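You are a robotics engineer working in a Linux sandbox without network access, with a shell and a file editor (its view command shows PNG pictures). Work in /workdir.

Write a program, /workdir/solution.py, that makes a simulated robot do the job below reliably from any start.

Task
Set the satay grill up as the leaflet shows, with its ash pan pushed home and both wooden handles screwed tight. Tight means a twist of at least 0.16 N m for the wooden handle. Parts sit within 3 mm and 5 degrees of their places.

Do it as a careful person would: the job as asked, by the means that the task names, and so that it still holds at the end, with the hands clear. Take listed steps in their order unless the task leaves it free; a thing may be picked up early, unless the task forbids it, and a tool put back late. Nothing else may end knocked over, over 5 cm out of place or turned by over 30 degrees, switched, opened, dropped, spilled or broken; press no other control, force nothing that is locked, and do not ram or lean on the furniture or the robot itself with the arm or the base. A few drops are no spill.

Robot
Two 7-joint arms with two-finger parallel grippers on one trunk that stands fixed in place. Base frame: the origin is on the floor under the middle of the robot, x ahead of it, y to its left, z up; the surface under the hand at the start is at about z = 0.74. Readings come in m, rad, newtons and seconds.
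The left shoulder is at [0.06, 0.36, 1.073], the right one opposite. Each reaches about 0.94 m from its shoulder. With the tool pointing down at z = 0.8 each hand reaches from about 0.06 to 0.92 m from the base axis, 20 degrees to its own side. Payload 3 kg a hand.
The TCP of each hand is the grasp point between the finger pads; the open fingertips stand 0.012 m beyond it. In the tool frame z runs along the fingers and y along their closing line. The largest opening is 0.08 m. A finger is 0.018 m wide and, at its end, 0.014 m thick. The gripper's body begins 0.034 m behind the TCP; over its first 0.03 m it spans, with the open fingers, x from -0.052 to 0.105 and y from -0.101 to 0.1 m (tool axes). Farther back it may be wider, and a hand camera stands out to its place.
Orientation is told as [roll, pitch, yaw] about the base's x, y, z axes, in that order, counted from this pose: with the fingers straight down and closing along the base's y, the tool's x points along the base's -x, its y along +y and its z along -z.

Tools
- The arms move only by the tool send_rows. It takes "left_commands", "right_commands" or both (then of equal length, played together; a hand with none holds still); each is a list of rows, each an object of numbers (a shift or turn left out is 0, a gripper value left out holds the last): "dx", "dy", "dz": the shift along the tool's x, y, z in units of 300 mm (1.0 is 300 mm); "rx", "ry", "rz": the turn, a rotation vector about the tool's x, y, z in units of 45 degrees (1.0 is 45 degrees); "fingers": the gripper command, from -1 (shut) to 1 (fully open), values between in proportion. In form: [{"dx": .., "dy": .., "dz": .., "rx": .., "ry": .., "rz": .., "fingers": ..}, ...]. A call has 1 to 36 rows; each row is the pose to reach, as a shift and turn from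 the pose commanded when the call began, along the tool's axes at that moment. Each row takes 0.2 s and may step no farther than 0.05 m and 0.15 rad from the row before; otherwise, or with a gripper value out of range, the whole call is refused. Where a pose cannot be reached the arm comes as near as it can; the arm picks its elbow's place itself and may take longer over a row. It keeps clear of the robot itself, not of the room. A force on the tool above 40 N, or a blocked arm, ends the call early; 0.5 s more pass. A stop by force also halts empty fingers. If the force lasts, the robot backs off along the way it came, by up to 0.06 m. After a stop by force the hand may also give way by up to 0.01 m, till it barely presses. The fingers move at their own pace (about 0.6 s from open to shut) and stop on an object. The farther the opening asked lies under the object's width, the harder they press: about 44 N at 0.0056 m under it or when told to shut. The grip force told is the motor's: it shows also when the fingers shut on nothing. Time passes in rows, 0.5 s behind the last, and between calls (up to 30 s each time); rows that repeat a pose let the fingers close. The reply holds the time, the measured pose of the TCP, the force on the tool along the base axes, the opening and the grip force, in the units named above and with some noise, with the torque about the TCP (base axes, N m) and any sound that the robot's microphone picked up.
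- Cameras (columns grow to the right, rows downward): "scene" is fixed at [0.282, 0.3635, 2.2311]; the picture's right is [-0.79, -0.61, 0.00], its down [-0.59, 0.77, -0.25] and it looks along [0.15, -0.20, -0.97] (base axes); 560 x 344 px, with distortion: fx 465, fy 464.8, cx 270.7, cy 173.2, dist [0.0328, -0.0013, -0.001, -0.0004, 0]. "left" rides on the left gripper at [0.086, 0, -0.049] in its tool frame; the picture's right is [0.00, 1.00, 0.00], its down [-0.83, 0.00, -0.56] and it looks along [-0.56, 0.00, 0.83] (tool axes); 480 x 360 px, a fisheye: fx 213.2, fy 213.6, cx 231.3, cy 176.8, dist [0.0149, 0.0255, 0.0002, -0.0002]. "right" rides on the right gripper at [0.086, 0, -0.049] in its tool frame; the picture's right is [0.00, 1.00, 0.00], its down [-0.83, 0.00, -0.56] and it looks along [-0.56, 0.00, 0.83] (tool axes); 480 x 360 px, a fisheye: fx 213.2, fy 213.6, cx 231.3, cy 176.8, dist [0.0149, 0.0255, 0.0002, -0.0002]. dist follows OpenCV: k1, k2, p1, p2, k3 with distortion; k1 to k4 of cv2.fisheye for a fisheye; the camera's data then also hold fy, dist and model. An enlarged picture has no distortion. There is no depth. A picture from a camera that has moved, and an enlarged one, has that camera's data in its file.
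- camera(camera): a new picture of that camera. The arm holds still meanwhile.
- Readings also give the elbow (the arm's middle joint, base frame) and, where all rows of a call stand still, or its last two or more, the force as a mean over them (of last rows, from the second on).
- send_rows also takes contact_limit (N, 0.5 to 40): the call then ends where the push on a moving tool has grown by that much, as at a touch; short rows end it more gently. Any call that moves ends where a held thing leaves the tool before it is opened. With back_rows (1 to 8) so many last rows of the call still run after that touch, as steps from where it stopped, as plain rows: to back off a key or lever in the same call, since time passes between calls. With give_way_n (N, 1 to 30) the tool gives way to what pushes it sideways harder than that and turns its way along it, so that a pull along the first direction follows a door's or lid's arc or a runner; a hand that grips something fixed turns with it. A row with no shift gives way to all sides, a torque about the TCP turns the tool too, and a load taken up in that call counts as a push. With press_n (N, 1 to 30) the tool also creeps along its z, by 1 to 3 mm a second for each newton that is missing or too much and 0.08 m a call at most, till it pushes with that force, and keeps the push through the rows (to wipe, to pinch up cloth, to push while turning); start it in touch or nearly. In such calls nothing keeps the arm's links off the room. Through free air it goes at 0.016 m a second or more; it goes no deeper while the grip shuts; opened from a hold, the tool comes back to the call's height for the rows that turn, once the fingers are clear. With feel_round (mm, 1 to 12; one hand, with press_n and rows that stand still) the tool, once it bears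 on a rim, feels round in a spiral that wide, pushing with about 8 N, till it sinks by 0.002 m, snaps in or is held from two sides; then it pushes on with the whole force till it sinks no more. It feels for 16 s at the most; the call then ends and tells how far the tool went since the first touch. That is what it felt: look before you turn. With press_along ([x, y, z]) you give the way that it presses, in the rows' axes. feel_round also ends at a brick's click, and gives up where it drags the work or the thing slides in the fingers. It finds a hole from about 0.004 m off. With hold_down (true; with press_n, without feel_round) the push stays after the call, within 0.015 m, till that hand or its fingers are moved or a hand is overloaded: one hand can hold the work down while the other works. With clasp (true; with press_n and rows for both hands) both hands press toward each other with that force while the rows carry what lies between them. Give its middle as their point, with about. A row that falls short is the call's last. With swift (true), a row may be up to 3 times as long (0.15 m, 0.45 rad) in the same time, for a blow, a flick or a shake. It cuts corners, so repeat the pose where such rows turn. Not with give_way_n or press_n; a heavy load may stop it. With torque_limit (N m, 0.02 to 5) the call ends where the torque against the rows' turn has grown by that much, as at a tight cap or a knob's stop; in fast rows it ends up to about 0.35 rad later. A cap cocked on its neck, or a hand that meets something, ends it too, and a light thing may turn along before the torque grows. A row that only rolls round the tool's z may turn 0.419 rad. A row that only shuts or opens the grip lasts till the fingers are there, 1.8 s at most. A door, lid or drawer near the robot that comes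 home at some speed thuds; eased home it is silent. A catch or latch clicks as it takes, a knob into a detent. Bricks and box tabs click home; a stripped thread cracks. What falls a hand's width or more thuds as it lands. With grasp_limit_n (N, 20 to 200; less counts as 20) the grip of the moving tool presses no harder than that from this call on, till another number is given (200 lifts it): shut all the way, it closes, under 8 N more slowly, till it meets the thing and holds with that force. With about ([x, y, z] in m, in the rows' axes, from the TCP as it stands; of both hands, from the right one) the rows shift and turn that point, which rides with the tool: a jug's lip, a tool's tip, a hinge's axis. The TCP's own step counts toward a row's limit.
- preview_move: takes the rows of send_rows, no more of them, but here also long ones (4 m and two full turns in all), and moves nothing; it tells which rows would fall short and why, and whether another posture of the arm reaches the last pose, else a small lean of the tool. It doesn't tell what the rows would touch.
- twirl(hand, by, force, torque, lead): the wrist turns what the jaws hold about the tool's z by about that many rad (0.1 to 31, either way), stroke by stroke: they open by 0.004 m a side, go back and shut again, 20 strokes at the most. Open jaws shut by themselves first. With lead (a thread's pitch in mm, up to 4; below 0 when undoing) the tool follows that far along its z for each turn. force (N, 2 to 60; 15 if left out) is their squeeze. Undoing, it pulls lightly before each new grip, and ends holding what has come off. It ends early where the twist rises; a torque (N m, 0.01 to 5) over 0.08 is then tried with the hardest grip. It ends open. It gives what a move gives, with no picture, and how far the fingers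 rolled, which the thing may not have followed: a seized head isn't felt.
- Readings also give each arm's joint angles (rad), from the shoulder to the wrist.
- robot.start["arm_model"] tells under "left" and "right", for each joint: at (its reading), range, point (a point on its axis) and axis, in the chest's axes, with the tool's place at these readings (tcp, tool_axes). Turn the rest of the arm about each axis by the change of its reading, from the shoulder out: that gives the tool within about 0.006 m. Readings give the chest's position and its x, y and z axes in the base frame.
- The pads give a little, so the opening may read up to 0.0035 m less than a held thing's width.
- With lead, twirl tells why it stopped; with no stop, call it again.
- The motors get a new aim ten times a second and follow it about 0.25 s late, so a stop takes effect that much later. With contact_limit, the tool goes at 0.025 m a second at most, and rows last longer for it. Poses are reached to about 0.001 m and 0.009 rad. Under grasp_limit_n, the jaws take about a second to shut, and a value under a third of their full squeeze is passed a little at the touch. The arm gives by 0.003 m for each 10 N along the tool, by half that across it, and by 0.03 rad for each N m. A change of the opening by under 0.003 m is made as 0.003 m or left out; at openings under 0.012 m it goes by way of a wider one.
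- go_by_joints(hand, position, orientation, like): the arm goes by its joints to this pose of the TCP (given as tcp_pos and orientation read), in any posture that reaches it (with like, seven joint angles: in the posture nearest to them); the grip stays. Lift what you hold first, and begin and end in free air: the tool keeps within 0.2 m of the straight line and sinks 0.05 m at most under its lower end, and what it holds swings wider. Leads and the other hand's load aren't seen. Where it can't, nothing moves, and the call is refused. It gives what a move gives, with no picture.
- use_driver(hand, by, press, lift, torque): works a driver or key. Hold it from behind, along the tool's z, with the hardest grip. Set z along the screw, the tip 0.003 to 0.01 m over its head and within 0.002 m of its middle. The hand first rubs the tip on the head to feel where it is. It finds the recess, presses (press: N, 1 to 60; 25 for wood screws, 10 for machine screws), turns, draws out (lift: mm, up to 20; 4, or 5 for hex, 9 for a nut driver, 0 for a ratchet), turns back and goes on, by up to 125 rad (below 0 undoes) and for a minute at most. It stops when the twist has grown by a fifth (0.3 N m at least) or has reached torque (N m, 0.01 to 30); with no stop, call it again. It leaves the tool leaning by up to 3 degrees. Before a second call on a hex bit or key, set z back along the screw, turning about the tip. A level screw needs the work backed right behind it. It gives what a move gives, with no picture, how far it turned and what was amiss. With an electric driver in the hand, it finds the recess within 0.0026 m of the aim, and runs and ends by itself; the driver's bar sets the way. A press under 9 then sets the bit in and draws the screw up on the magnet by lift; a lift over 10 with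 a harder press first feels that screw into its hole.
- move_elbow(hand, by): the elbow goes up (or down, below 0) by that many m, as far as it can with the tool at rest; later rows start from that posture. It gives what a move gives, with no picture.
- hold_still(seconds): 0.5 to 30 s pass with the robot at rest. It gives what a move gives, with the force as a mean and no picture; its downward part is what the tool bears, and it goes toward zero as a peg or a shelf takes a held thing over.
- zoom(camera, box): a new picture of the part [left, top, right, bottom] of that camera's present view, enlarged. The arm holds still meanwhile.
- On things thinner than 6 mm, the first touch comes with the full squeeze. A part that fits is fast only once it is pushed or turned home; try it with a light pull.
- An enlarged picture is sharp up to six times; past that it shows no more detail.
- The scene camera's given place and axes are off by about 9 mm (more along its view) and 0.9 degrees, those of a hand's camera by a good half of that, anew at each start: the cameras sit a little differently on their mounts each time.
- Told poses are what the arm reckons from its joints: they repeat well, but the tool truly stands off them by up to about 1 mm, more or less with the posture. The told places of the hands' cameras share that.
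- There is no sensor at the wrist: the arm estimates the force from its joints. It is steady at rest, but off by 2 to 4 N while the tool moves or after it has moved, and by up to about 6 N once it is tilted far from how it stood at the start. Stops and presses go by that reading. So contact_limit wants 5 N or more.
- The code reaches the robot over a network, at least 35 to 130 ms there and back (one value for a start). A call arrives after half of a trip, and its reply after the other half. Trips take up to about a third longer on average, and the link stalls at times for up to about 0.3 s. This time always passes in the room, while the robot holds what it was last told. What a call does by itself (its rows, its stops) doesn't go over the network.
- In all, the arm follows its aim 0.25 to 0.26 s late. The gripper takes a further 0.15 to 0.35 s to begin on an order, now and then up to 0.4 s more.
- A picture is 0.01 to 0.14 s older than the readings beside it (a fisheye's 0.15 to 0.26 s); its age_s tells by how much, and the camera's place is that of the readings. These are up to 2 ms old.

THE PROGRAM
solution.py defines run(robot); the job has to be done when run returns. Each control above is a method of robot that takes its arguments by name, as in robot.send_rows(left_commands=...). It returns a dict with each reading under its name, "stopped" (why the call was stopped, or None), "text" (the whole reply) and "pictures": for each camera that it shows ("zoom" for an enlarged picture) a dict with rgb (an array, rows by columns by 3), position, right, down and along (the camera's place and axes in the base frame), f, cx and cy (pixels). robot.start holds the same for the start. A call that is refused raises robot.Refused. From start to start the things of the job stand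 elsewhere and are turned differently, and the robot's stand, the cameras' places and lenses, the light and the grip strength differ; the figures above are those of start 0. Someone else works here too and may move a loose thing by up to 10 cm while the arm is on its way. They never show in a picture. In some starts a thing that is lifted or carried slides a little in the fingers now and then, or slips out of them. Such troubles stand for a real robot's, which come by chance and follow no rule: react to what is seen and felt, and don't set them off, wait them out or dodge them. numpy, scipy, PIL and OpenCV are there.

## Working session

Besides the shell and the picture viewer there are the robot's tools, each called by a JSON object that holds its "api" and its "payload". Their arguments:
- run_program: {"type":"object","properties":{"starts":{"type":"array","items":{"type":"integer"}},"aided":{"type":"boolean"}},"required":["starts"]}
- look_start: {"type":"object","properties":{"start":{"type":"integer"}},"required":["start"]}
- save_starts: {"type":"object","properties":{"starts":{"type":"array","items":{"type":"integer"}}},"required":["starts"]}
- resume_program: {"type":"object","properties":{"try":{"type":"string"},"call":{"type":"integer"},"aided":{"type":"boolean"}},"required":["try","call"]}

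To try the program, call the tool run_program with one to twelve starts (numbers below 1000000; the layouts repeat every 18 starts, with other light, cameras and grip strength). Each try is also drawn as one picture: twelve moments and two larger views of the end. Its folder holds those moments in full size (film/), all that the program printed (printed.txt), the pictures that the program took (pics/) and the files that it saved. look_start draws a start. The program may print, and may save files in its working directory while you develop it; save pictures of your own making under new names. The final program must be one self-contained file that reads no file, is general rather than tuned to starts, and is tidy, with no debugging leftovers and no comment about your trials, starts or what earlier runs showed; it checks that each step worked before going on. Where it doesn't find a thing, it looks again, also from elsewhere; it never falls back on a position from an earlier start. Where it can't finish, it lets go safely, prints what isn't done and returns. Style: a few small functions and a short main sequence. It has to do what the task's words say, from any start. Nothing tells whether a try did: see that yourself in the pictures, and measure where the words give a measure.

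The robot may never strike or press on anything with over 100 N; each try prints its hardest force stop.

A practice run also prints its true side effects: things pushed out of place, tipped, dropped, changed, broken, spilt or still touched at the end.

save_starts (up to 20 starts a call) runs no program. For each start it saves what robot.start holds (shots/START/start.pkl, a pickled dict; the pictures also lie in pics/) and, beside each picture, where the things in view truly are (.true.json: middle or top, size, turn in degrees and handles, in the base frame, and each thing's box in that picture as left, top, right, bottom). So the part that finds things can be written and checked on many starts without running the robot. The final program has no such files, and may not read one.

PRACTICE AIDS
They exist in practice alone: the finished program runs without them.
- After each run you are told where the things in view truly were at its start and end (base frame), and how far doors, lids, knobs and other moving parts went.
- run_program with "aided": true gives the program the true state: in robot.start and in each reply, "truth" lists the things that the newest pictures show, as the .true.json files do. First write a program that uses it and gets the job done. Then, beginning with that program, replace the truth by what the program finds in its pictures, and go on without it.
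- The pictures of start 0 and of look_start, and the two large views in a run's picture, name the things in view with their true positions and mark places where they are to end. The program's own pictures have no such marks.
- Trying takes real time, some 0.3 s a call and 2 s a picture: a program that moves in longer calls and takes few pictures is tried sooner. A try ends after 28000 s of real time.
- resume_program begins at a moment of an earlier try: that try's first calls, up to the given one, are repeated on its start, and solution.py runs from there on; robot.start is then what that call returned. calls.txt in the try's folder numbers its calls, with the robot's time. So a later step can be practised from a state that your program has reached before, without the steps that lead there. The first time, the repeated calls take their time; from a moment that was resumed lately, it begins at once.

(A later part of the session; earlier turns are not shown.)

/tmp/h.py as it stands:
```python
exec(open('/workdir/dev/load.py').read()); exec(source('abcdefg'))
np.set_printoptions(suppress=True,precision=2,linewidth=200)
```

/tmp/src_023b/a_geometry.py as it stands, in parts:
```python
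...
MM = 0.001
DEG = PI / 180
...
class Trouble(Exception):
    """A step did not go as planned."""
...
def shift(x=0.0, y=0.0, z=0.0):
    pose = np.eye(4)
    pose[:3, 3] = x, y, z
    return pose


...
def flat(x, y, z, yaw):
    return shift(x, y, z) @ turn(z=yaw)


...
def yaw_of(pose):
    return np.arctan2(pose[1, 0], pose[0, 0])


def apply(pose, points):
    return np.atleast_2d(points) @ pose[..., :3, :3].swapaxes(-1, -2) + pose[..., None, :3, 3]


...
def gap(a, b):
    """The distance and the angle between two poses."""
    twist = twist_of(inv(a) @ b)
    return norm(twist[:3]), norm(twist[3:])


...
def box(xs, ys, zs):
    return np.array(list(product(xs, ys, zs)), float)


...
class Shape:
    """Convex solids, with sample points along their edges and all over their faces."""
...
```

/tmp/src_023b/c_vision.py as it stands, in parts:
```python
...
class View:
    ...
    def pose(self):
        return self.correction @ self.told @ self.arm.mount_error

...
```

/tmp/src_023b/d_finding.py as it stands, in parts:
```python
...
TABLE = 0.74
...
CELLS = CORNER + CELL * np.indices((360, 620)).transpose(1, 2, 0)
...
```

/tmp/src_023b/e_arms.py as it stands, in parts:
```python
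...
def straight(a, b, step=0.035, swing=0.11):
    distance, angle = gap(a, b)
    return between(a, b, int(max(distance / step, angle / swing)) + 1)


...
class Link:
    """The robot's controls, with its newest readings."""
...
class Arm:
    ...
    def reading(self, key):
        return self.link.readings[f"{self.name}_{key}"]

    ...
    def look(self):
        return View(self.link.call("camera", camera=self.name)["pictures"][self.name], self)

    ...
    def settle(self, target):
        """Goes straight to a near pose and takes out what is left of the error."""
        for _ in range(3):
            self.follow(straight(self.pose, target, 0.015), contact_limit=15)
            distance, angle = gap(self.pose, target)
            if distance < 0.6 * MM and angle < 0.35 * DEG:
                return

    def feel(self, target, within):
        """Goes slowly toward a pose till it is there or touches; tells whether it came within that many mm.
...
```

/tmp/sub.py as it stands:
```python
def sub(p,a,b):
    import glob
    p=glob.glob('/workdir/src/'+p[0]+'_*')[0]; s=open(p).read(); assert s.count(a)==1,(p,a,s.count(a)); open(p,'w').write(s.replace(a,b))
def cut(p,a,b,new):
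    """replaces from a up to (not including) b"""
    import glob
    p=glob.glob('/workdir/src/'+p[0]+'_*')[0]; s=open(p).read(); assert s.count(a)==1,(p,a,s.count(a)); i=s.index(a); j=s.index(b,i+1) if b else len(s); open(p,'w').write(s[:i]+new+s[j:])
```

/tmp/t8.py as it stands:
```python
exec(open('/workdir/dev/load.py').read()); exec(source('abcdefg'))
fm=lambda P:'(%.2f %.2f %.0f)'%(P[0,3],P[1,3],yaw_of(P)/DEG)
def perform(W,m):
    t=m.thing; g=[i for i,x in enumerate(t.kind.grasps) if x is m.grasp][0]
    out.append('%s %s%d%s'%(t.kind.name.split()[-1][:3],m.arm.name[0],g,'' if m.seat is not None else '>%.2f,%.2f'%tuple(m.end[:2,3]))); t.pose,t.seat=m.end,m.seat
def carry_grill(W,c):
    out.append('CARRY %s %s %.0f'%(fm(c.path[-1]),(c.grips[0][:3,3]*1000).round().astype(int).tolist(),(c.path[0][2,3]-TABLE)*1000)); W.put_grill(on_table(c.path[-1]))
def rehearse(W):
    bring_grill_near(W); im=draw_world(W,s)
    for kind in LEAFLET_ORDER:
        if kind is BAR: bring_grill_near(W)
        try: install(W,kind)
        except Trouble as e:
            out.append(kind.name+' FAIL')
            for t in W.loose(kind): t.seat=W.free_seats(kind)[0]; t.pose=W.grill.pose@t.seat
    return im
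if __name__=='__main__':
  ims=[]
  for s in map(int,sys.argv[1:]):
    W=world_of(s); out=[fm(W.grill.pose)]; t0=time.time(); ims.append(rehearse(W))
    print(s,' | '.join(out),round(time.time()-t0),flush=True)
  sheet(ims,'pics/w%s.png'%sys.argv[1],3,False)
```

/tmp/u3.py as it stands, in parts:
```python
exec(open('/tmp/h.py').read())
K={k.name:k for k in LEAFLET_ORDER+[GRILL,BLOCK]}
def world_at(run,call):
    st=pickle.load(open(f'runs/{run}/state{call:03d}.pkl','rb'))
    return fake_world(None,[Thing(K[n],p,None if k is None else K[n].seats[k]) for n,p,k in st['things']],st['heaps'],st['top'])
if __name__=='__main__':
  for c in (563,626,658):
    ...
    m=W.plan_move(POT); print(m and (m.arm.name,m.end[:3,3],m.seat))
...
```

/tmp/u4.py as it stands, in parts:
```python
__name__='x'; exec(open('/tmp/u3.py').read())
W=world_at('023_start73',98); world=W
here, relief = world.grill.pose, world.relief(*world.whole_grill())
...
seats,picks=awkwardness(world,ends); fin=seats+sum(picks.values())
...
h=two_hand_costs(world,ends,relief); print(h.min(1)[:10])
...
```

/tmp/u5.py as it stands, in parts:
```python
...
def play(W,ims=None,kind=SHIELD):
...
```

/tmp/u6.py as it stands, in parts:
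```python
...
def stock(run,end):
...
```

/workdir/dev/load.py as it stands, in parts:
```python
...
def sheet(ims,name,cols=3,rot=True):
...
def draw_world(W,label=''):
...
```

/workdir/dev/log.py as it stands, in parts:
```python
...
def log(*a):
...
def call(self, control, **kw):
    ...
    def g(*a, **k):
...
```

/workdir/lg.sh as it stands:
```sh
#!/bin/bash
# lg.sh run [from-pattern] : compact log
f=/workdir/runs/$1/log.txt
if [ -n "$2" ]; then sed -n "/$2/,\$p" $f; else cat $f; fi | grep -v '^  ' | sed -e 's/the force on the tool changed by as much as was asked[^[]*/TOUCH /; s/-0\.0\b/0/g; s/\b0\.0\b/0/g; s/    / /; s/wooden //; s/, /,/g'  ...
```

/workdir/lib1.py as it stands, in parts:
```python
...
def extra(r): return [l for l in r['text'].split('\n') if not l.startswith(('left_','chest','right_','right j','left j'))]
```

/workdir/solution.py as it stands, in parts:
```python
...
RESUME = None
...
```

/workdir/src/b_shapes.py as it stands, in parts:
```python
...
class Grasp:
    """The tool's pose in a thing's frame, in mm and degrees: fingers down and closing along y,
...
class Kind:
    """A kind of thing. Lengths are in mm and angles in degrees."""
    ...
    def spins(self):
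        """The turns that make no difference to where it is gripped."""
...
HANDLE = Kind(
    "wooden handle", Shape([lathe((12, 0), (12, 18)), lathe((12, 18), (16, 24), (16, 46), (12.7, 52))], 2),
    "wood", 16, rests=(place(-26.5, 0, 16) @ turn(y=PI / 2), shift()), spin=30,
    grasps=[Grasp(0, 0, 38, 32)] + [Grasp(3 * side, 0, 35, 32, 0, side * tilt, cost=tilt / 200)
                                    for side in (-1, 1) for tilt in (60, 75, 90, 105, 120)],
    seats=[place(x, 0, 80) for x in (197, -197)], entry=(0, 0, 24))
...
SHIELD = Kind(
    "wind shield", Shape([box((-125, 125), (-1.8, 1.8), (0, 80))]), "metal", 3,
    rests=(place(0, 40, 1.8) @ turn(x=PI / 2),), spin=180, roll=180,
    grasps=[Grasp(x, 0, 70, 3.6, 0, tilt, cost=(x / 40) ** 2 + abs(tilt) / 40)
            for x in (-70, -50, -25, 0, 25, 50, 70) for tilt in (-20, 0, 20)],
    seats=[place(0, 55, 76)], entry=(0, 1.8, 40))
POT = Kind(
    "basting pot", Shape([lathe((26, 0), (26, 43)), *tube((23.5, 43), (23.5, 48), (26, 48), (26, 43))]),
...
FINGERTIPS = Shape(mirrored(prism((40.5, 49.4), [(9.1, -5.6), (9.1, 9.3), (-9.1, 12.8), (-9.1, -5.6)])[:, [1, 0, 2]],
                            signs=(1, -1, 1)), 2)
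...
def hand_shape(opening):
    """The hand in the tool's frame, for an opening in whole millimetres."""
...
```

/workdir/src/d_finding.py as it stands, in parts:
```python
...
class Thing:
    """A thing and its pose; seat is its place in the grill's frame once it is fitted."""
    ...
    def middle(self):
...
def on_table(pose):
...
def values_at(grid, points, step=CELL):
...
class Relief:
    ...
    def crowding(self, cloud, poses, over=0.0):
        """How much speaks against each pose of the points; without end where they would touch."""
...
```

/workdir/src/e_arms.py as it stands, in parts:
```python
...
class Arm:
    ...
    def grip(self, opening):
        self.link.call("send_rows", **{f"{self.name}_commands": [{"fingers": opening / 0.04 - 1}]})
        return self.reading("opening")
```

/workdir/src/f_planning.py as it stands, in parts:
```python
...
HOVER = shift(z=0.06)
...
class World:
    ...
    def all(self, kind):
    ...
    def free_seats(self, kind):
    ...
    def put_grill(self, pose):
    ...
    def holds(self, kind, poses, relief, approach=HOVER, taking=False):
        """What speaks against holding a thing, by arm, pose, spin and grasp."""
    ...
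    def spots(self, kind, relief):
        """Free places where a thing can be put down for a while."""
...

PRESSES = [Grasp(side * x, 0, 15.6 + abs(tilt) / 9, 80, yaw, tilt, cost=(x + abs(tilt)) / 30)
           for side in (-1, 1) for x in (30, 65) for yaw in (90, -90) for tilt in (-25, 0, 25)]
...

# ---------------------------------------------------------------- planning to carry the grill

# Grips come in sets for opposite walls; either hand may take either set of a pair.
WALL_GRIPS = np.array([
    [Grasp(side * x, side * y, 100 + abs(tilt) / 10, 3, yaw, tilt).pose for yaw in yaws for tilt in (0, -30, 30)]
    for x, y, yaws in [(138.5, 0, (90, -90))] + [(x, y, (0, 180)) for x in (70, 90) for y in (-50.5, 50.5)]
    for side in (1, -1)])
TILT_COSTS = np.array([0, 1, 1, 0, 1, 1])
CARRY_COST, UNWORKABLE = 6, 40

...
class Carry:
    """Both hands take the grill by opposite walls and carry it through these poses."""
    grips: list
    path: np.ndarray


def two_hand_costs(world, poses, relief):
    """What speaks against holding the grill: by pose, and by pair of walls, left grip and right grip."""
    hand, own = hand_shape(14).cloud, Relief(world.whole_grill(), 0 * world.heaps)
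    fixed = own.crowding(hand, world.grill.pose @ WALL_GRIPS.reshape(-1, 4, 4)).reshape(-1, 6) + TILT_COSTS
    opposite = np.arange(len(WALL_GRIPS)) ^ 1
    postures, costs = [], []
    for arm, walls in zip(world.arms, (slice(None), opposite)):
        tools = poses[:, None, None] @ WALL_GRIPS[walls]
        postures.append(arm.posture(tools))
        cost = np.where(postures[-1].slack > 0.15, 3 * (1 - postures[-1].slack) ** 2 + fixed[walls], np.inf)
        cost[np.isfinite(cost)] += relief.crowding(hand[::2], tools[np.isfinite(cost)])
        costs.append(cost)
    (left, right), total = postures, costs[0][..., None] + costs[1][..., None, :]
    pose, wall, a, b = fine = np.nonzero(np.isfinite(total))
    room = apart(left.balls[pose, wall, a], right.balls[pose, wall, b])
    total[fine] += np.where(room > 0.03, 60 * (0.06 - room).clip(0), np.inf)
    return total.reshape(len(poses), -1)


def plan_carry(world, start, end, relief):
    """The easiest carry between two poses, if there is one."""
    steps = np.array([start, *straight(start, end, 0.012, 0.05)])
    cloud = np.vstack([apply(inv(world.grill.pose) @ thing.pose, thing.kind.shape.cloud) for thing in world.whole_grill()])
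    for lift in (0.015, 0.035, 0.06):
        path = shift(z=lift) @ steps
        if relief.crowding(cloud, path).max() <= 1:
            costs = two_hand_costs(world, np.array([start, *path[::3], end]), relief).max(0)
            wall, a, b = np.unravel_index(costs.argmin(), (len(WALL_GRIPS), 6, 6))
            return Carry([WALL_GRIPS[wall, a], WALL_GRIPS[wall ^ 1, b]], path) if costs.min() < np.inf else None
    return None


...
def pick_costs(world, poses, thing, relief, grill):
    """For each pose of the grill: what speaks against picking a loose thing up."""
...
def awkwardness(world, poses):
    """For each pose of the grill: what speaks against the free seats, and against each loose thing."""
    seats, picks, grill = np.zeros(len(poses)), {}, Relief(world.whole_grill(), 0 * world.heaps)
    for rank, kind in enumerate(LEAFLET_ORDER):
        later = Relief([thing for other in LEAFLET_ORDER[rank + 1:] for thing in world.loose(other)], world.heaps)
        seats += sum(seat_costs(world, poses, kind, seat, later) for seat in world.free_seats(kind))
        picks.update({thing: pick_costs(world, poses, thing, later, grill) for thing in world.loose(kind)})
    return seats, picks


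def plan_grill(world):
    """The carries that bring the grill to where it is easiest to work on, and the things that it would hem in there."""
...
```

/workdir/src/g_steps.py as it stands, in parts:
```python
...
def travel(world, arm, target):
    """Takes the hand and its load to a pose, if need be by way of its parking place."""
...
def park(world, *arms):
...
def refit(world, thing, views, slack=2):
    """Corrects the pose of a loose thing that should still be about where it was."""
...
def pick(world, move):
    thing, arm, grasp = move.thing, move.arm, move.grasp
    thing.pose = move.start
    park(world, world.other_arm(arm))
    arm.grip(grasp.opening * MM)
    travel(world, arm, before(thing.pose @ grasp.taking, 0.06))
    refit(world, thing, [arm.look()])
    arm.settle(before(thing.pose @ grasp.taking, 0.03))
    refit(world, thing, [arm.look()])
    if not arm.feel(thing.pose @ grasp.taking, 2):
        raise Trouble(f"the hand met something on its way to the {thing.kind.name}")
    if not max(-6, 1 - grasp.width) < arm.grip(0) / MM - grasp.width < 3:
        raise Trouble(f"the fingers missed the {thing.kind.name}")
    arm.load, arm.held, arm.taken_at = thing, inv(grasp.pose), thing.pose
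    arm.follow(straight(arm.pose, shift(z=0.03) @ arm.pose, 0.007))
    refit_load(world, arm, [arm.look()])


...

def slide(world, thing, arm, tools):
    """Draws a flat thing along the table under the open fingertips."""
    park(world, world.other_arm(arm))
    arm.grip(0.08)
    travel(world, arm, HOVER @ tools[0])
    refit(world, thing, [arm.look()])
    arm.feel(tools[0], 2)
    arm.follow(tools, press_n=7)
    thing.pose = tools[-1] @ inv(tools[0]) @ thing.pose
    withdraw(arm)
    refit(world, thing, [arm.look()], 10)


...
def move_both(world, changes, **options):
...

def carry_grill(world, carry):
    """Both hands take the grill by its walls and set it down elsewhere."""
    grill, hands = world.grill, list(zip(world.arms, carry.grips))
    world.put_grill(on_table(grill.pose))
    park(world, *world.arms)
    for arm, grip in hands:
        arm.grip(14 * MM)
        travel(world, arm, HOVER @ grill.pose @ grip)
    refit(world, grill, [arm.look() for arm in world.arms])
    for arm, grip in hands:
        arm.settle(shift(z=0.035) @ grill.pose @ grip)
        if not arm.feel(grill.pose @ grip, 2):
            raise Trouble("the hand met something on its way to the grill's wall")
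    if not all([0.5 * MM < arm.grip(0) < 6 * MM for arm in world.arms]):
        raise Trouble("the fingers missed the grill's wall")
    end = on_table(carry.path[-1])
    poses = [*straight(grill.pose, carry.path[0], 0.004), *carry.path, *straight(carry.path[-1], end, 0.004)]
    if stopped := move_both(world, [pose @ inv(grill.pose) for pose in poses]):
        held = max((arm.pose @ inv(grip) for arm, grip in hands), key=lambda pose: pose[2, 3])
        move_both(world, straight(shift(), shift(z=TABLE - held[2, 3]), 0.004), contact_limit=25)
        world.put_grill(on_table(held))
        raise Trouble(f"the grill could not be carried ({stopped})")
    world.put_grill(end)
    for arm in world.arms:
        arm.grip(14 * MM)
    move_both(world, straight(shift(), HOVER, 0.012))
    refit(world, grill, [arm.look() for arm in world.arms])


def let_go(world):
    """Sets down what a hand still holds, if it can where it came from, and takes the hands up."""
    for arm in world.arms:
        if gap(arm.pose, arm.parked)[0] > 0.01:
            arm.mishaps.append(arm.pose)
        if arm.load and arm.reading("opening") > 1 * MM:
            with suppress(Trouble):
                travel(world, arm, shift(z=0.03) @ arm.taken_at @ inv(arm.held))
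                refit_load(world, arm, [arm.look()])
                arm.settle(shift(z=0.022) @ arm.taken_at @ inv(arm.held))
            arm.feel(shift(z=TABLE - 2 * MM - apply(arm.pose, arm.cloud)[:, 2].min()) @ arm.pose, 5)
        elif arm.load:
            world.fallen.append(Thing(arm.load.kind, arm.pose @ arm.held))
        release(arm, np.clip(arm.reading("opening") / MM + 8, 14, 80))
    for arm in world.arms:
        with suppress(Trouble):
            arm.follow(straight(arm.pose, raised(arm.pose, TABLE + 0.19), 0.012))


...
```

```bash
cd /workdir && python - <<'E'
exec(open('/tmp/sub.py').read())
sub('b','''POT = Kind(''','''FLAT_SHIELD = Kind(
    "wind shield", Shape([box((-125, 125), (-40, 40), (0, 3.6))]), "metal", 3, spin=180,
    grasps=[Grasp(x, 0, 15.6 + abs(tilt) / 9, 71, yaw, tilt, cost=(x + abs(tilt)) / 30)
            for x in (30, 65) for yaw in (90, -90) for tilt in (-25, 0, 25)])
POT = Kind(''')
cut('f','PRESSES = ','\n# ---------------------------------------------------------------- planning to carry','''def as_handled(thing):
    """A shield that lies on the table is too wide to grip; the open fingertips press on it instead."""
    if thing.kind is SHIELD and thing.middle[2] < TABLE + 0.02:
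        return Thing(FLAT_SHIELD, flat(*thing.middle[:2], TABLE, yaw_of(thing.pose)))
    return thing


def plan_stroke(world, start, end, relief):
    """The arm and the tool poses that draw the flat shield from one place to another, if there are any.
    It may rub along what it touches at first."""
    kind, start = FLAT_SHIELD, max(start @ FLAT_SHIELD.spins, key=lambda pose: pose[:2, 0] @ end[:2, 0])
    path = np.array([start, *straight(start, end, 0.015, 0.06)])
    overlaps = (values_at(relief.floors[0], apply(path, kind.shape.cloud), MM) > 3).sum(1)
    if (overlaps > 2 * np.minimum.accumulate(overlaps)).any():
        return None
    presses = kind.spins[:, None] @ [grasp.pose for grasp in kind.grasps]
    borne = values_at(world.top, apply(end @ presses, FINGERTIPS.cloud)).all(-1)
    costs = np.where(borne, world.holds(kind, path, relief).max(1), np.inf)
    arm, spin, grasp = np.unravel_index(costs.argmin(), costs.shape)
    return (world.arms[arm], path @ presses[spin, grasp]) if costs.min() < np.inf else None


def plan_slide(world, shield):
    """A stroke that makes the flat shield jut out over the table's front edge, or else one on the way there."""
    start, relief = as_handled(shield).pose, world.relief(shield)
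    edge = CELLS[world.top.argmax(0), range(CELLS.shape[1])][world.top.any(0)]
    juts = np.array([flat(x + 0.03, y, TABLE, yaw * DEG) for x, y in edge[40:-40:15] for yaw in (-30, -15, 0, 15, 30)])
    stops = world.spots(FLAT_SHIELD, relief)
    costs = [*world.holds(SHIELD, juts @ SHIELD.rests[0], relief).min((0, 2, 3)), *(50 * stop[0, 3] for stop in stops)]
    ends = [(cost + 5 * gap(start, end)[0] - abs(start[:2, 0] @ end[:2, 0]), end) for cost, end in zip(costs, [*juts, *stops])]
    ends = [end for cost, end in sorted(ends, key=lambda pair: pair[0]) if cost < np.inf and gap(start, end)[0] > 0.04]
    lengthwise = [start @ shift(side * x) for x in (0.2, 0.12) for side in (-1, 1)]
    return next(filter(None, (plan_stroke(world, start, end, relief) for end in ends + lengthwise)), None)

''')
cut('f','# Grips come in sets','CARRY_COST,','''# Grips come in sets for opposite walls and, last, for the two handles; either hand may take either set of a pair.
GRIPS = [[Grasp(side * x, side * y, 100 + abs(tilt) / 10, 3, yaw, tilt, cost=abs(tilt) / 30) for yaw in yaws for tilt in (0, -30, 30)]
         for x, y, yaws in [(138.5, 0, (90, -90))] + [(x, y, (0, 180)) for x in (70, 90) for y in (-50.5, 50.5)] for side in (1, -1)]
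GRIPS += [[Grasp(side * 197, 0, 116, 32, yaw, cost=2, play=14) for yaw in range(30, 360, 60)] for side in (1, -1)]
GRIP_POSES = np.array([[grip.pose for grip in grips] for grips in GRIPS])
''')
sub('f','"""Both hands take the grill by opposite walls and carry it through these poses."""','"""Both hands take the grill with these grips and carry it through these poses."""')
sub('f','by pose, and by pair of walls, left grip and right grip','by pose, and by pair of sets, left grip and right grip')
sub('f','''    fixed = own.crowding(hand, world.grill.pose @ WALL_GRIPS.reshape(-1, 4, 4)).reshape(-1, 6) + TILT_COSTS
    opposite = np.arange(len(WALL_GRIPS)) ^ 1
''','''    fixed = np.array([[grip.cost + own.crowding(hand_shape(grip.opening).cloud, world.grill.pose @ grip.pose)[0]
                       for grip in grips] for grips in GRIPS])
    if world.free_seats(HANDLE):
        fixed[-2:] = np.inf
    opposite = np.arange(len(GRIPS)) ^ 1
''')
sub('f','poses[:, None, None] @ WALL_GRIPS[walls]','poses[:, None, None] @ GRIP_POSES[walls]')
sub('f','(len(WALL_GRIPS), 6, 6)','(len(GRIPS), 6, 6)')
sub('f','[WALL_GRIPS[wall, a], WALL_GRIPS[wall ^ 1, b]]','[GRIPS[wall][a], GRIPS[wall ^ 1][b]]')
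sub('f','pick_costs(world, poses, thing, later, grill) for','pick_costs(world, poses, as_handled(thing), later, grill) for')
cut('g','def carry_grill','def let_go','''def carry_grill(world, carry):
    """Both hands take the grill and set it down elsewhere."""
    grill, hands = world.grill, list(zip(world.arms, carry.grips))
    world.put_grill(on_table(grill.pose))
    park(world, *world.arms)
    for arm, grip in hands:
        arm.grip(grip.opening * MM)
        travel(world, arm, HOVER @ grill.pose @ grip.pose)
    refit(world, grill, [arm.look() for arm in world.arms])
    for arm, grip in hands:
        arm.settle(shift(z=0.035) @ grill.pose @ grip.pose)
        if not arm.feel(grill.pose @ grip.pose, 2):
            raise Trouble("the hand met something on its way to the grill")
    if not all([arm.close_on(grip) for arm, grip in hands]):
        raise Trouble("the fingers missed the grill")
    end = on_table(carry.path[-1])
    poses = [*straight(grill.pose, carry.path[0], 0.004), *carry.path, *straight(carry.path[-1], end, 0.004)]
    if stopped := move_both(world, [pose @ inv(grill.pose) for pose in poses]):
        held = max((arm.pose @ inv(grip.pose) for arm, grip in hands), key=lambda pose: pose[2, 3])
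        move_both(world, straight(shift(), shift(z=TABLE - held[2, 3]), 0.004), contact_limit=25)
        world.put_grill(on_table(held))
        raise Trouble(f"the grill could not be carried ({stopped})")
    world.put_grill(end)
    for arm, grip in hands:
        arm.grip(grip.opening * MM)
    move_both(world, straight(shift(), HOVER, 0.012))
    refit(world, grill, [arm.look() for arm in world.arms])


''')
sub('g','''    if not max(-6, 1 - grasp.width) < arm.grip(0) / MM - grasp.width < 3:
''','''    if not arm.close_on(grasp):
''')
sub('e','''        return self.reading("opening")
''','''
    def close_on(self, grasp):
        """Shuts the fingers; tells whether they hold something of the grasp's width."""
        self.grip(0)
        return max(0.7, grasp.width - 6) < self.reading("opening") / MM < grasp.width + 3
''')
E
sed -i 's/(c.grips\[0\]\[:3,3\]\*1000)/(c.grips[0].pose[:3,3]*1000)/' /tmp/t8.py
cat >> /tmp/u5.py <<'E'
  W=stock('023_start89',670); ims=[draw_world(W)]; t0=time.time(); car,hem=plan_grill(W); print(len(car),hem,time.time()-t0)
  for c in car: print(c.path[-1][:3,3],yaw_of(c.path[-1])/DEG,[g.pose[:3,3] for g in c.grips]); W.put_grill(on_table(c.path[-1]))
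  ims.append(draw_world(W)); print(*play(W,ims),sep='\n'); sheet(ims,'pics/u5.png',3,False)
E
python /tmp/u5.py; grep -h "opening" -m0 /dev/null; grep -h -A3 "CARRY_GRILL" runs/019_*/log.txt | head -5
```

```text
slide left [0.72 0.24] [0.43 0.17] z [-0.17 -0.39 -0.91] turn 7 1s
move wind shield left [3] seat True tool [0.77 0.64 0.  ] [0.35 0.19 0.74] 0s
none
1 [] 3.5590622425079346
[0.57 0.2  0.76] -80.0 [array([-0.2 ,  0.  ,  0.12]), array([0.2 , 0.  , 0.12])]
slide left [0.76 0.24] [0.61 0.55] z [ 0.42  0.01 -0.91] turn 89 1s
slide left [0.58 0.55] [0.38 0.5 ] z [ 0. -0. -1.] turn 30 0s
move wind shield left [1] seat True tool [ 0.5  -0.86 -0.07] [0.28 0.47 0.74] 0s
[271 774s] CARRY_GRILL
[277 817s]    fit refit grill q 0.54 chg [-0.4, 0.6, 0.0, -0.0, 0.0, 0.0] err [0.2, 0.9, 0.0] tilt 0/0.0 yaw -90.0/-90.2
[279 820s]    send_rows {'contact_limit': 10} stopped in row 4 (left hand): the force on the tool changed by as much as was asked; the c  [([1.0, 0.9, 0.0], 0.014)]
[279 820s] TROUBLE in carry_grill the hand met something on its way to the grill's wall
--
```

```bash
cd /workdir && python - <<'E'
exec(open('/tmp/sub.py').read())
sub('e','max(0.7, grasp.width - 6)','max(0.6, grasp.width - 6)')
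sub('g','thing.pose = tools[-1] @ inv(tools[0]) @ thing.pose','thing.pose = tools[-1] @ inv(tools[0]) @ as_handled(thing).pose @ SHIELD.rests[0]')
sub('g','''def slide(world, thing, arm, tools):
    """Draws a flat thing along''','''def slide(world, thing, arm, tools):
    """Draws the flat shield along''')
E
grep LOOK_ROUND runs/023_start89/log.txt | tr '\n' ' '; (python /tmp/t8.py 0 1 2 3 4 5 6 7 8 > /tmp/o_a.txt 2>&1 &  python /tmp/t8.py 9 10 11 12 13 14 15 16 17 > /tmp/o_b.txt 2>&1; wait); cat /tmp/o_a.txt /tmp/o_b.txt | sed 's/ | /|/g'; python /tmp/u3.py | tail -6
```

```text
[0 0s] LOOK_ROUND [67 178s] LOOK_ROUND [294 785s] LOOK_ROUND [390 1004s] LOOK_ROUND [485 1198s] LOOK_ROUND [559 1364s] LOOK_ROUND [637 1526s] LOOK_ROUND [674 1641s] LOOK_ROUND 0 (0.71 0.10 -90)|han r6>0.50,-0.35|han r0|han r2>0.63,-0.04|han l0|pan l1|gra l0|log l4|log l4|CARRY (0.64 0.15 -100) [-90, 50, 100] 15|bar r22|bar l9|shi l10|pot r1|lid r1 31
1 (0.70 0.06 -91)|CARRY (0.70 0.02 -80) [-90, 50, 100] 15|han l7>0.63,-0.13|han r0|han r8>0.63,-0.13|han l0|pan r1|gra l0|log l4|log l4|bar r22|bar r4|shi l10|pot r1|lid r1 16
2 (0.82 0.16 -96)|CARRY (0.76 0.14 -90) [-138, 0, 100] 15|han r7>0.67,0.00|han l0|han r1>0.67,0.00|han r0|pan l1|gra l0|log l4|log l4|CARRY (0.73 0.20 -100) [-197, 0, 116] 15|bar r10|bar r22>0.50,0.15|bar l22|shi l10|pot l1|lid r1 23
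3 (0.73 0.02 -89)|CARRY (0.71 0.04 -80) [-138, 0, 100] 15|han r8>0.65,-0.12|han r0|han r2>0.65,-0.12|han l0|pan r1|gra l0|log l4|log l4|bar r22|bar r13|shi l10|pot r1|lid r1 16
4 (0.78 0.13 -87)|CARRY (0.74 0.15 -90) [-90, 50, 100] 15|han l6>0.50,0.50|han l0|han r7>0.65,0.02|han r0|pan r1|gra l0|log l4|log l4|bar l22|bar l10|shi l10|pot r1|lid r1 18
5 (0.82 0.04 -97)|pan l0>0.55,0.05|CARRY (0.71 0.04 -90) [-138, 0, 103] 15|han r7>0.62,-0.10|han r0|han r6>0.55,-0.10|han l0|pan l0|gra l0|log l4|log l1|bar r22|bar r4|shi l7|pot r0|lid r1 17
6 (0.71 0.05 -95)|han r6>0.45,-0.50|han r0|han r8>0.61,-0.08|han l0|pan l1|gra l0|log l4|log l4|bar r22|bar l13|shi l10|pot r1|lid r1 14
7 (0.72 0.12 89)|CARRY (0.62 0.02 -180) [90, -50, 100] 35|CARRY (0.70 0.11 -100) [-90, -50, 100] 35|han r8>0.58,-0.01|han r0|han r6>0.58,-0.01|han l0|pan r1|gra l0|log l4|log l3|bar r22|bar l4|shi l10|pot r1|lid r1 15
8 (0.70 0.17 87)|CARRY (0.59 -0.10 -0) [90, 50, 100] 60|CARRY (0.74 0.17 -100) [-90, 50, 100] 35|han r7>0.63,0.05|han l0|han r7>0.63,0.05|han l0|pan r1|gra l0|log l4|log l4|bar l22|bar r22>0.45,0.10|bar l22|shi l10|pot l1|lid r1 17
9 (0.66 0.06 -98)|han r7>0.56,-0.07|han r0|han r6>0.40,-0.30|han l0|pan r1|gra l0|log l4|log l4|bar r22|bar r22|shi l10|pot r1|lid r1 14
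10 (0.82 0.04 84)|pan r1>0.70,-0.50|log l4>0.60,0.55|CARRY (0.68 0.02 90) [138, 0, 103] 15|CARRY (0.68 0.02 0) [90, 50, 100] 15|CARRY (0.70 0.05 -100) [-70, 50, 103] 15|han r6>0.60,-0.50|han r0|han r4>0.60,-0.47|han r6>0.58,-0.07|han l0|pan r1|gra l1|log l4|log l4|bar r22|bar r13|shi l10|pot r0|lid r1 25
11 (0.76 0.11 86)|CARRY (0.65 0.05 -180) [90, -50, 100] 35|CARRY (0.73 0.11 -90) [-90, -50, 100] 35|han r6>0.55,-0.30|han r0|han r10>0.56,-0.33|han r6>0.55,-0.10|han l0|pan l1|gra l1|log l4|log l1|bar r13|bar l4|shi l10|pot r0|lid r1 15
12 (0.71 0.17 -91)|han r6>0.45,-0.35|han r0|han l6>0.55,-0.20|han l0|pan r0|gra l0|log l4|log l4|bar l22|bar r13>0.50,0.15|bar l22|shi l10|pot l1|lid r1 17
13 (0.74 0.11 -96)|han r6>0.50,-0.40|han r0|han l6>0.50,0.50|han l0|pan r1|gra l0|log l4|log l4|bar l13|bar r22>0.45,0.05|bar l22|shi l9|pot r1|lid r1 17
14 (0.71 0.03 -92)|han r6>0.45,-0.40|han r0|han r2>0.61,-0.11|han l0|pan r1|gra l0|log l4|log l4|bar r22|bar r13|shi l9|pot r1|lid r1 14
15 (0.74 0.10 -88)|han r6>0.55,-0.25|han r0|han l6>0.50,0.50|han l0|pan l1|gra l0|log l4|log l4|bar l22|bar r22>0.45,0.10|bar l22|shi l9|pot r1|lid r1 15
16 (0.67 0.05 -90)|CARRY (0.61 0.04 -90) [-90, 50, 100] 15|han r8>0.52,-0.10|han r0|han r2>0.48,-0.15|han l6>0.45,0.45|han l0|pan l0|gra l0|log l4|log l0>0.45,0.20|log l4|bar r4|bar r3|shi l10|pot r1|lid r1 20
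17 (0.62 0.20 -90)|CARRY (0.56 0.17 -90) [-90, 50, 100] 15|han r8>0.47,0.03|han l0|han l3>0.45,-0.12|han r6>0.45,-0.10|han r0|pan r1|gra l0|log l4|log l1|bar r22|bar l4|shi l10|pot r1|lid r1 18
[('wooden handle', array([449.69, -17.95,  16.  ])), ('wooden handle', array([ 81.27, -59.99,  16.  ]))] [] [0.69 0.02] -80.0567948003955
1 ['fire grate']
('wooden handle', 'right', array([ 0.63, -0.13,  0.8 ]), None)
[('wooden handle', array([ 80.83, -59.04,  15.04]))] [] [0.69 0.02] -80.2384049142674
0 []
('ash pan', 'right', array([ 0.45, -0.  ,  0.74]), None)
```

```bash
cd /workdir && sed -i "s/world_at('023_start73',98)/world_at('023_start73',186)/; /^V,_=survey_at/,\$d" /tmp/u4.py && cat >> /tmp/u4.py <<'E'
fin=seats+sum(c*(1+(c[0]>=40)/2) for c in picks.values())
for i in [0,*np.argsort(fin)[:5]]: print(ends[i][:2,3],round(yaw_of(ends[i])/DEG),'%.1f'%fin[i],plan_carry(W,here,ends[i],relief) is not None, (h[0]+h[i]).min())
E
python /tmp/u4.py | sed 's/np.float64//g'
```

```text
268
[0.69 0.02] -80 0.0 {'han0': (80.0), 'pan1': (0.2), 'gra2': (0.9), 'log3': (0.2), 'log4': (0.1), 'bar5': (1.4), 'bar6': (0.6), 'shi7': (0.2), 'pot8': (0.2), 'lid9': (0.1)}
[0.69 0.02] -80 0.0 {'han0': (80.0), 'pan1': (0.2), 'gra2': (0.9), 'log3': (0.2), 'log4': (0.1), 'bar5': (1.4), 'bar6': (0.6), 'shi7': (0.2), 'pot8': (0.2), 'lid9': (0.1)}
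[0.74 0.08] -90 1.8 {'han0': (80.0), 'pan1': (0.2), 'gra2': (0.6), 'log3': (0.2), 'log4': (0.1), 'bar5': (0.2), 'bar6': (0.6), 'shi7': (0.2), 'pot8': (0.2), 'lid9': (0.1)}
[0.71 0.02] -80 0.7 {'han0': (80.0), 'pan1': (0.2), 'gra2': (0.9), 'log3': (0.2), 'log4': (0.1), 'bar5': (1.4), 'bar6': (0.6), 'shi7': (0.2), 'pot8': (0.2), 'lid9': (0.1)}
[0.73 0.05] -80 0.8 {'han0': (80.0), 'pan1': (0.2), 'gra2': (2.3), 'log3': (0.2), 'log4': (0.1), 'bar5': (0.5), 'bar6': (0.6), 'shi7': (0.2), 'pot8': (0.2), 'lid9': (0.1)}
[0.73 0.04] -80 1.6 {'han0': (80.0), 'pan1': (0.2), 'gra2': (1.6), 'log3': (0.2), 'log4': (0.1), 'bar5': (0.5), 'bar6': (0.6), 'shi7': (0.2), 'pot8': (0.2), 'lid9': (0.1)}
[0.71 0.05] -80 0.0 {'han0': (80.0), 'pan1': (0.2), 'gra2': (2.3), 'log3': (0.2), 'log4': (0.1), 'bar5': (1.4), 'bar6': (0.6), 'shi7': (0.2), 'pot8': (0.2), 'lid9': (0.1)}
[0.71 0.04] -80 0.2 {'han0': (80.0), 'pan1': (0.2), 'gra2': (2.3), 'log3': (0.2), 'log4': (0.1), 'bar5': (1.4), 'bar6': (0.6), 'shi7': (0.2), 'pot8': (0.2), 'lid9': (0.1)}
[0.73 0.08] -90 0.3 {'han0': (80.0), 'pan1': (0.2), 'gra2': (3.6), 'log3': (0.2), 'log4': (0.1), 'bar5': (0.2), 'bar6': (0.6), 'shi7': (0.2), 'pot8': (0.2), 'lid9': (0.1)}
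[6. 6. 6. 6. 6. 6. 6. 6. 6. 6.]
[0.69 0.02] -80 123.8 True 12.0
[0.69 0.02] -80 123.8 True 12.0
[0.74 0.08] -90 124.1 True 12.3
[0.71 0.02] -80 124.5 True 12.0
[0.73 0.05] -80 125.2 True 12.0
[0.73 0.04] -80 125.2 True 12.0
```

```bash
cd /workdir && cat > mk.sh <<'E'
#!/bin/bash
# mk.sh ["{start: (try, call[, 1])}"] : development build;  mk.sh final : clean build
cd /workdir
cat src/[a-h]_*.py > solution.py
if [ "$1" = final ]; then exit; fi
if [ -n "$1" ]; then echo "import os; RESUME = $1[int(os.getcwd().split('start')[-1])]" >> solution.py; else echo "RESUME = None" >> solution.py; fi
cat dev/log.py >> solution.py
[ -f dev/extra.py ] && cat dev/extra.py >> solution.py
python -m py_compile solution.py
E
cat > dev/extra.py <<'E'

_let_go = let_go
def let_go(world):
    _let_go(world); _state['fails'] = _state.get('fails', 0) + 1
    if _state['fails'] > 1: raise RuntimeError('enough')
E
./mk.sh "{86:('023_start86',701,1),89:('023_start89',637,1),84:('023_start84',533,1)}"; ls runs/023_start86/state701.pkl runs/023_start89/state637.pkl runs/023_start84/state533.pkl
```

```text
runs/023_start84/state533.pkl
runs/023_start86/state701.pkl
runs/023_start89/state637.pkl
```

{"api": "resume_program", "payload": {"try": "023_start89", "call": 637, "aided": true}}

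```text
start 89: the program ran to its end; ended at 1527 s after 0 calls; force stops 0; side effects: grill shield was dropped, not set down; grill pot was dropped, not set down; grill bar0 was dropped, not set down; grill log1 was dropped, not set down; picture: runs/024_start89/film.png
truly, at the start (base frame, m): satay grill middle [0.586, 0.2, 0.798], turned -90.0 degrees; ash pan middle [0.419, 0.165, 0.752], turned -89.0 degrees; fire grate middle [0.509, 0.521, 0.757], turned 2.0 degrees; charcoal log middle [0.408, 0.369, 0.757], turned 87.0 degrees; skewer bar middle [0.558, -0.074, 0.749], turned -5.0 degrees; charcoal log middle [0.471, 0.401, 0.757], turned -88.0 degrees; skewer bar middle [0.363, -0.271, 0.749], turned 88.0 degrees; wind shield middle [0.48, 0.641, 0.788], turned -9.0 degrees; basting pot middle [0.711, -0.161, 0.764], turned 126.0 degrees; basting pot lid middle [0.575, -0.315, 0.755], turned -94.0 degrees; wooden handle middle [0.519, -0.16, 0.756], turned -42.0 degrees; wooden handle middle [0.715, 0.172, 0.756], turned 25.0 degrees; grill leaflet middle [0.893, 0.208, 0.873], turned -87.0 degrees
truly, at the end (base frame, m): satay grill middle [0.636, 0.214, 0.798], turned -90.0 degrees; ash pan middle [0.646, 0.214, 0.786], turned -90.0 degrees; fire grate middle [0.666, 0.214, 0.818], turned -90.0 degrees; charcoal log middle [0.666, 0.285, 0.822], turned 90.0 degrees; skewer bar middle [0.636, 0.215, 0.85], turned -90.0 degrees; charcoal log middle [0.666, 0.144, 0.822], turned 90.0 degrees; skewer bar middle [0.696, 0.214, 0.85], turned 90.0 degrees; wind shield middle [0.76, 0.301, 0.742], turned -89.0 degrees; basting pot middle [0.578, 0.077, 0.822], turned 9.0 degrees; basting pot lid middle [0.578, 0.077, 0.854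], turned -73.0 degrees; wooden handle middle [0.666, 0.411, 0.847], turned -98.0 degrees; wooden handle middle [0.666, 0.017, 0.847], turned 165.0 degrees; grill leaflet middle [0.899, 0.206, 0.873], turned -88.0 degrees
ion.py", line 902, in __init__
    self.picture = link.readings["pictures"][name]
                   ~~~~~~~~~~~~~~~~~~~~~~~~~^^^^^^
KeyError: 'left'
```

```bash
cd /workdir; ./lg.sh 024_start89 | cut -c1-200
```

```text
[0 0s] START 23:42:58 vm 2 /workdir/runs/024_start89
[0 0s] Traceback (most recent call last):
KeyError: 'left'

[0 0s] END 23:42:58 cpu 3
```

```bash
cd /workdir && cat >> dev/log.py <<'E'
_link_init = Link.__init__
def _init(self, robot):
    _link_init(self, robot)
    if RESUME:
        self.readings.update(robot.hold_still(seconds=0.5))
        self.readings['pictures'] = {n: robot.camera(camera=n)['pictures'][n] for n in ('left', 'right')}
Link.__init__ = _init
E
./mk.sh "{86:('023_start86',701,1),89:('023_start89',637,1),84:('023_start84',533,1)}"
```

```text
(no output)
```

{"api": "resume_program", "payload": {"try": "023_start89", "call": 637, "aided": true}}

```text
start 89: the program ran to its end; ended at 1813 s after 107 calls; force stops 0; side effects: grill shield was dropped, not set down; grill pot was dropped, not set down; grill bar0 was dropped, not set down; grill log1 was dropped, not set down; picture: runs/025_start89/film.png
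truly, at the start (base frame, m): satay grill middle [0.586, 0.2, 0.798], turned -90.0 degrees; ash pan middle [0.419, 0.165, 0.752], turned -89.0 degrees; fire grate middle [0.509, 0.521, 0.757], turned 2.0 degrees; charcoal log middle [0.408, 0.369, 0.757], turned 87.0 degrees; skewer bar middle [0.558, -0.074, 0.749], turned -5.0 degrees; charcoal log middle [0.471, 0.401, 0.757], turned -88.0 degrees; skewer bar middle [0.363, -0.271, 0.749], turned 88.0 degrees; wind shield middle [0.48, 0.641, 0.788], turned -9.0 degrees; basting pot middle [0.711, -0.161, 0.764], turned 126.0 degrees; basting pot lid middle [0.575, -0.315, 0.755], turned -94.0 degrees; wooden handle middle [0.519, -0.16, 0.756], turned -42.0 degrees; wooden handle middle [0.715, 0.172, 0.756], turned 25.0 degrees; grill leaflet middle [0.893, 0.208, 0.873], turned -87.0 degrees
truly, at the end (base frame, m): satay grill middle [0.547, 0.225, 0.798], turned -80.0 degrees; ash pan middle [0.557, 0.226, 0.786], turned -80.0 degrees; fire grate middle [0.576, 0.23, 0.818], turned -80.0 degrees; charcoal log middle [0.564, 0.3, 0.822], turned 100.0 degrees; skewer bar middle [0.545, 0.227, 0.85], turned -80.0 degrees; charcoal log middle [0.588, 0.161, 0.822], turned 100.0 degrees; skewer bar middle [0.605, 0.235, 0.85], turned 100.0 degrees; wind shield middle [0.76, 0.301, 0.742], turned -89.0 degrees; basting pot middle [0.513, 0.079, 0.822], turned 19.0 degrees; basting pot lid middle [0.513, 0.08, 0.854], turned -63.0 degrees; wooden handle middle [0.542, 0.424, 0.847], turned -88.0 degrees; wooden handle middle [0.61, 0.036, 0.847], turned 175.0 degrees; grill leaflet middle [0.899, 0.206, 0.873], turned -88.0 degrees
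the left hand did not get where it was sent (stopped in row 2 (left hand): the arm was blocked (forearm on something outside); the commanded pose is now the measured one)
the left hand did not get where it was sent (stopped in row 3 (left hand): the arm was blocked (forearm on something outside); the commanded pose is now the measured one)
846, in let_go
    if _state['fails'] > 1: raise RuntimeError('enough')
                            ^^^^^^^^^^^^^^^^^^^^^^^^^^^^
RuntimeError: enough
```

```bash
cd /workdir; ./lg.sh 025_start89 | cut -c1-200
```

```text
[0 0s] START 23:46:16 vm 2 /workdir/runs/025_start89
[637 0s] LOOK_ROUND
[643 1544s] move_elbow {'hand': 'left','by': 0.2}  left hand out of reach,approached as far as the arm can: row 1 [([1.0,0.3,0.4],0.0799)]
[649 1560s] move_elbow {'hand': 'left','by': 0.2}  left hand out of reach,approached as far as the arm can: row 1 [([0.2,0,-1.0],0.0799)]
[652 1567s] move_elbow {'hand': 'left','by': 0.2}  left hand out of reach,approached as far as the arm can: row 1 [([1.1,0,-0.9],0.0799)]
[662 1591s] move_elbow {'hand': 'right','by': 0.2}  right hand out of reach,approached as far as the arm can: row 1 [([-1.6,-0.3,0.7],0.0799)]
[669 1605s] TAKE_STOCK
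[669 1605s]   anywhere wind shield at [0.759,0.3,0.743] in grill [-86.0,93.0,3.0] err [-1.1,-1.2,0.9] tilt 90/86.8 yaw -89.0/91.0
[669 1605s]   found grill grate* pan* log* handle* handle* log* bar* bar* pot* lid* block shield [[0.1,-2.7,-11.0,0.5,0.1,0.6],[-4.2,-0.7,-14.6,-0.5,0,-0.1]] cpu 39
[669 1605s] CARRY_GRILL
[675 1646s] fit refit grill q 0.80 chg [-0.2,0.2,0,0,0,0.1] err [-0.3,0.6,0] tilt 0/0 yaw -90.0/-90.0
[689 1670s] fit refit grill q 0.77 chg [0.4,0.4,0,0,0,-0.1] err [-0.6,0.3,0] tilt 0/0 yaw -80.0/-80.1
[689 1670s] INSTALL handle
[689 1670s] INSTALL ash pan
[689 1670s] INSTALL fire grate
[689 1670s] INSTALL charcoal log
[689 1670s] INSTALL skewer bar
[689 1670s] INSTALL wind shield
[689 1670s] SLIDE wind shield left
[694 1686s] fit refit wind shield q 0.85 chg [-0.3,1.7,0,0,0,0] err [-1.4,0.5,0.9] tilt 90/86.8 yaw -89.0/91.0
[695 1690s] send_rows {'contact_limit': 10}  the left forearm leant on something,up to 22 N [([-1.2,0.9,0.9],0.0799)]
[696 1691s] send_rows {'contact_limit': 10}  the left forearm leant on something,up to 35 N / hardest press of base,trunk or arm so far: 35 N [([-0.3,0.9,0.5],0.0799)]
[697 1692s] send_rows {'press_n': 7} stopped in row 2 (left hand): the arm was blocked (forearm on something outside); the comm the left forearm leant on something,up to 44 N / hardest press of base,t
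[697 1692s] TROUBLE in slide the left hand did not get where it was sent (stopped in row 2 (left hand): the arm was blocked (forearm on something outside); the commanded pose is now the measured one)
[697 1692s] TROUBLE in install the left hand did not get where it was sent (stopped in row 2 (left hand): the arm was blocked (forearm on something outside); the commanded pose is now the measured one
[697 1692s] LET_GO
[698 1693s] send_rows {}  the left forearm leant on something,up to 15 N / hardest press of base,trunk or arm so far: 43 N / stops so far: 1 [([-0.3,1.9,0.3],0.0799)]
[699 1694s] send_rows {}  the left forearm leant on something,up to 7 N / hardest press of base,trunk or arm so far: 43 N / stops so far: 1 [([-2.3,-0.1,-0.9],0.0799)]
[700 1697s] send_rows {}  the left forearm leant on something,up to 7 N / hardest press of base,trunk or arm so far: 43 N / stops so far: 1 [([-2.5,-0.3,0.1],0.0799)]
[701 1698s] send_rows {}  hardest press of base,trunk or arm so far: 43 N / stops so far: 1 [([-1.0,0.6,-0.8],0.0799)]
[701 1698s] LOOK_ROUND
[702 1704s] send_rows {}  hardest press of base,trunk or arm so far: 43 N / stops so far: 1 [([-0.7,0.7,0.2],0.0799)]
[703 1708s] send_rows {}  hardest press of base,trunk or arm so far: 43 N / stops so far: 1 [([0.8,1.3,-0.4],0.0799)]
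[704 1710s] move_elbow {'hand': 'left','by': 0.2}  left hand out of reach,approached as far as the arm can: row 1 / hardest press of base,trunk or arm so far: 43 N / stops so far: 1 [([0.5,1.6,-0.3],0
[706 1713s] send_rows {}  hardest press of base,trunk or arm so far: 43 N / stops so far: 1 [([-0.1,0.5,-0.5],0.0799)]
[708 1721s] send_rows {}  hardest press of base,trunk or arm so far: 43 N / stops so far: 1 [([0.3,0.4,-0.3],0.0799)]
[709 1723s] send_rows {}  hardest press of base,trunk or arm so far: 43 N / stops so far: 1 [([0.3,-0.8,0.9],0.0799)]
[710 1725s] move_elbow {'hand': 'left','by': 0.2}  left hand out of reach,approached as far as the arm can: row 1 / hardest press of base,trunk or arm so far: 43 N / stops so far: 1 [([-0.3,-0.4,0.5],
[712 1730s] send_rows {}  hardest press of base,trunk or arm so far: 43 N / stops so far: 1 [([-0.7,0.5,-0.2],0.0799)]
[714 1735s] send_rows {}  hardest press of base,trunk or arm so far: 43 N / stops so far: 1 [([1.2,1.2,0.6],0.0799)]
[716 1739s] send_rows {}  hardest press of base,trunk or arm so far: 43 N / stops so far: 1 [([0.3,-0.2,0.4],0.0799)]
[718 1744s] send_rows {}  hardest press of base,trunk or arm so far: 43 N / stops so far: 1 [([0.4,2.1,-0.1],0.0799)]
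[720 1747s] send_rows {}  hardest press of base,trunk or arm so far: 43 N / stops so far: 1 [([-2.0,-0.8,-0.3],0.0799)]
[722 1755s] send_rows {}  hardest press of base,trunk or arm so far: 43 N / stops so far: 1 [([-1.8,0.1,-0.9],0.0799)]
[723 1757s] send_rows {}  hardest press of base,trunk or arm so far: 43 N / stops so far: 1 [([-0.7,0.4,0.1],0.0799)]
[724 1759s] move_elbow {'hand': 'right','by': 0.2}  right hand out of reach,approached as far as the arm can: row 1 / hardest press of base,trunk or arm so far: 43 N / stops so far: 1 [([-0.2,1.4,0.1]
[726 1763s] send_rows {}  hardest press of base,trunk or arm so far: 43 N / stops so far: 1 [([-0.7,0.8,-0.4],0.0799)]
[728 1768s] send_rows {}  hardest press of base,trunk or arm so far: 43 N / stops so far: 1 [([-1.8,2.1,-0.1],0.0799)]
[730 1772s] send_rows {}  hardest press of base,trunk or arm so far: 43 N / stops so far: 1 [([-0.8,-0.8,-0.6],0.0799)]
[731 1772s] TAKE_STOCK
[731 1772s]   found grill grate* pan* log* handle* handle* log* bar* bar* pot* lid* shield block [[0.1,-2.7,-11.0,0.5,0.1,0.6],[-4.2,-0.7,-14.6,-0.5,0,-0.1]] cpu 19
[731 1772s] INSTALL handle
[731 1772s] INSTALL ash pan
[731 1772s] INSTALL fire grate
[731 1772s] INSTALL charcoal log
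[731 1772s] INSTALL skewer bar
[731 1772s] INSTALL wind shield
[731 1772s] SLIDE wind shield left
[732 1794s] send_rows {}  hardest press of base,trunk or arm so far: 43 N / stops so far: 1 [([-0.3,1.5,-0.1],0.0799)]
[733 1800s] send_rows {}  hardest press of base,trunk or arm so far: 43 N / stops so far: 1 [([-0.3,1.5,0.7],0.0799)]
[734 1800s] fit refit wind shield q 0.80 chg [0.2,-0.7,0,0,0,0.6] err [0.1,0.1,-0.2] tilt 90/90.0 yaw -89.0/91.4
[735 1803s] send_rows {'contact_limit': 10} stopped in row 15 (left hand): the arm was blocked (forearm on something outside); the com the left forearm leant on something,up to 17 N / hardest press of
[736 1805s] send_rows {'contact_limit': 10} stopped in row 5 (left hand): the arm was blocked (forearm on something outside); the comm the left forearm leant on something,up to 45 N / hardest press of
[737 1807s] send_rows {'press_n': 7} stopped in row 3 (left hand): the arm was blocked (forearm on something outside); the comm the left forearm leant on something,up to 50 N / hardest press of base,t
[737 1807s] TROUBLE in slide the left hand did not get where it was sent (stopped in row 3 (left hand): the arm was blocked (forearm on something outside); the commanded pose is now the measured one)
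[737 1807s] TROUBLE in install the left hand did not get where it was sent (stopped in row 3 (left hand): the arm was blocked (forearm on something outside); the commanded pose is now the measured one
[737 1807s] LET_GO
[738 1808s] send_rows {}  hardest press of base,trunk or arm so far: 45 N / stops so far: 4 [([-3.2,0.6,0.9],0.0799)]
[739 1808s] send_rows {}  hardest press of base,trunk or arm so far: 45 N / stops so far: 4 [([-2.3,-0.2,0.2],0.0799)]
[740 1812s] send_rows {}  hardest press of base,trunk or arm so far: 45 N / stops so far: 4 [([-0.9,-0.8,0.7],0.0799)]
[741 1813s] send_rows {}  hardest press of base,trunk or arm so far: 45 N / stops so far: 4 [([-1.8,-0.5,0.9],0.0799)]
[741 1813s] Traceback (most recent call last):
<run_path>.Trouble: the left hand did not get where it was sent (stopped in row 3 (left hand): the arm was blocked (forearm on something outside); the commanded pose is now the measured one)

During handling of the above exception,another exception occurred:

Traceback (most recent call last):
RuntimeError: enough

[741 1813s] END 00:02:31 cpu 68
```

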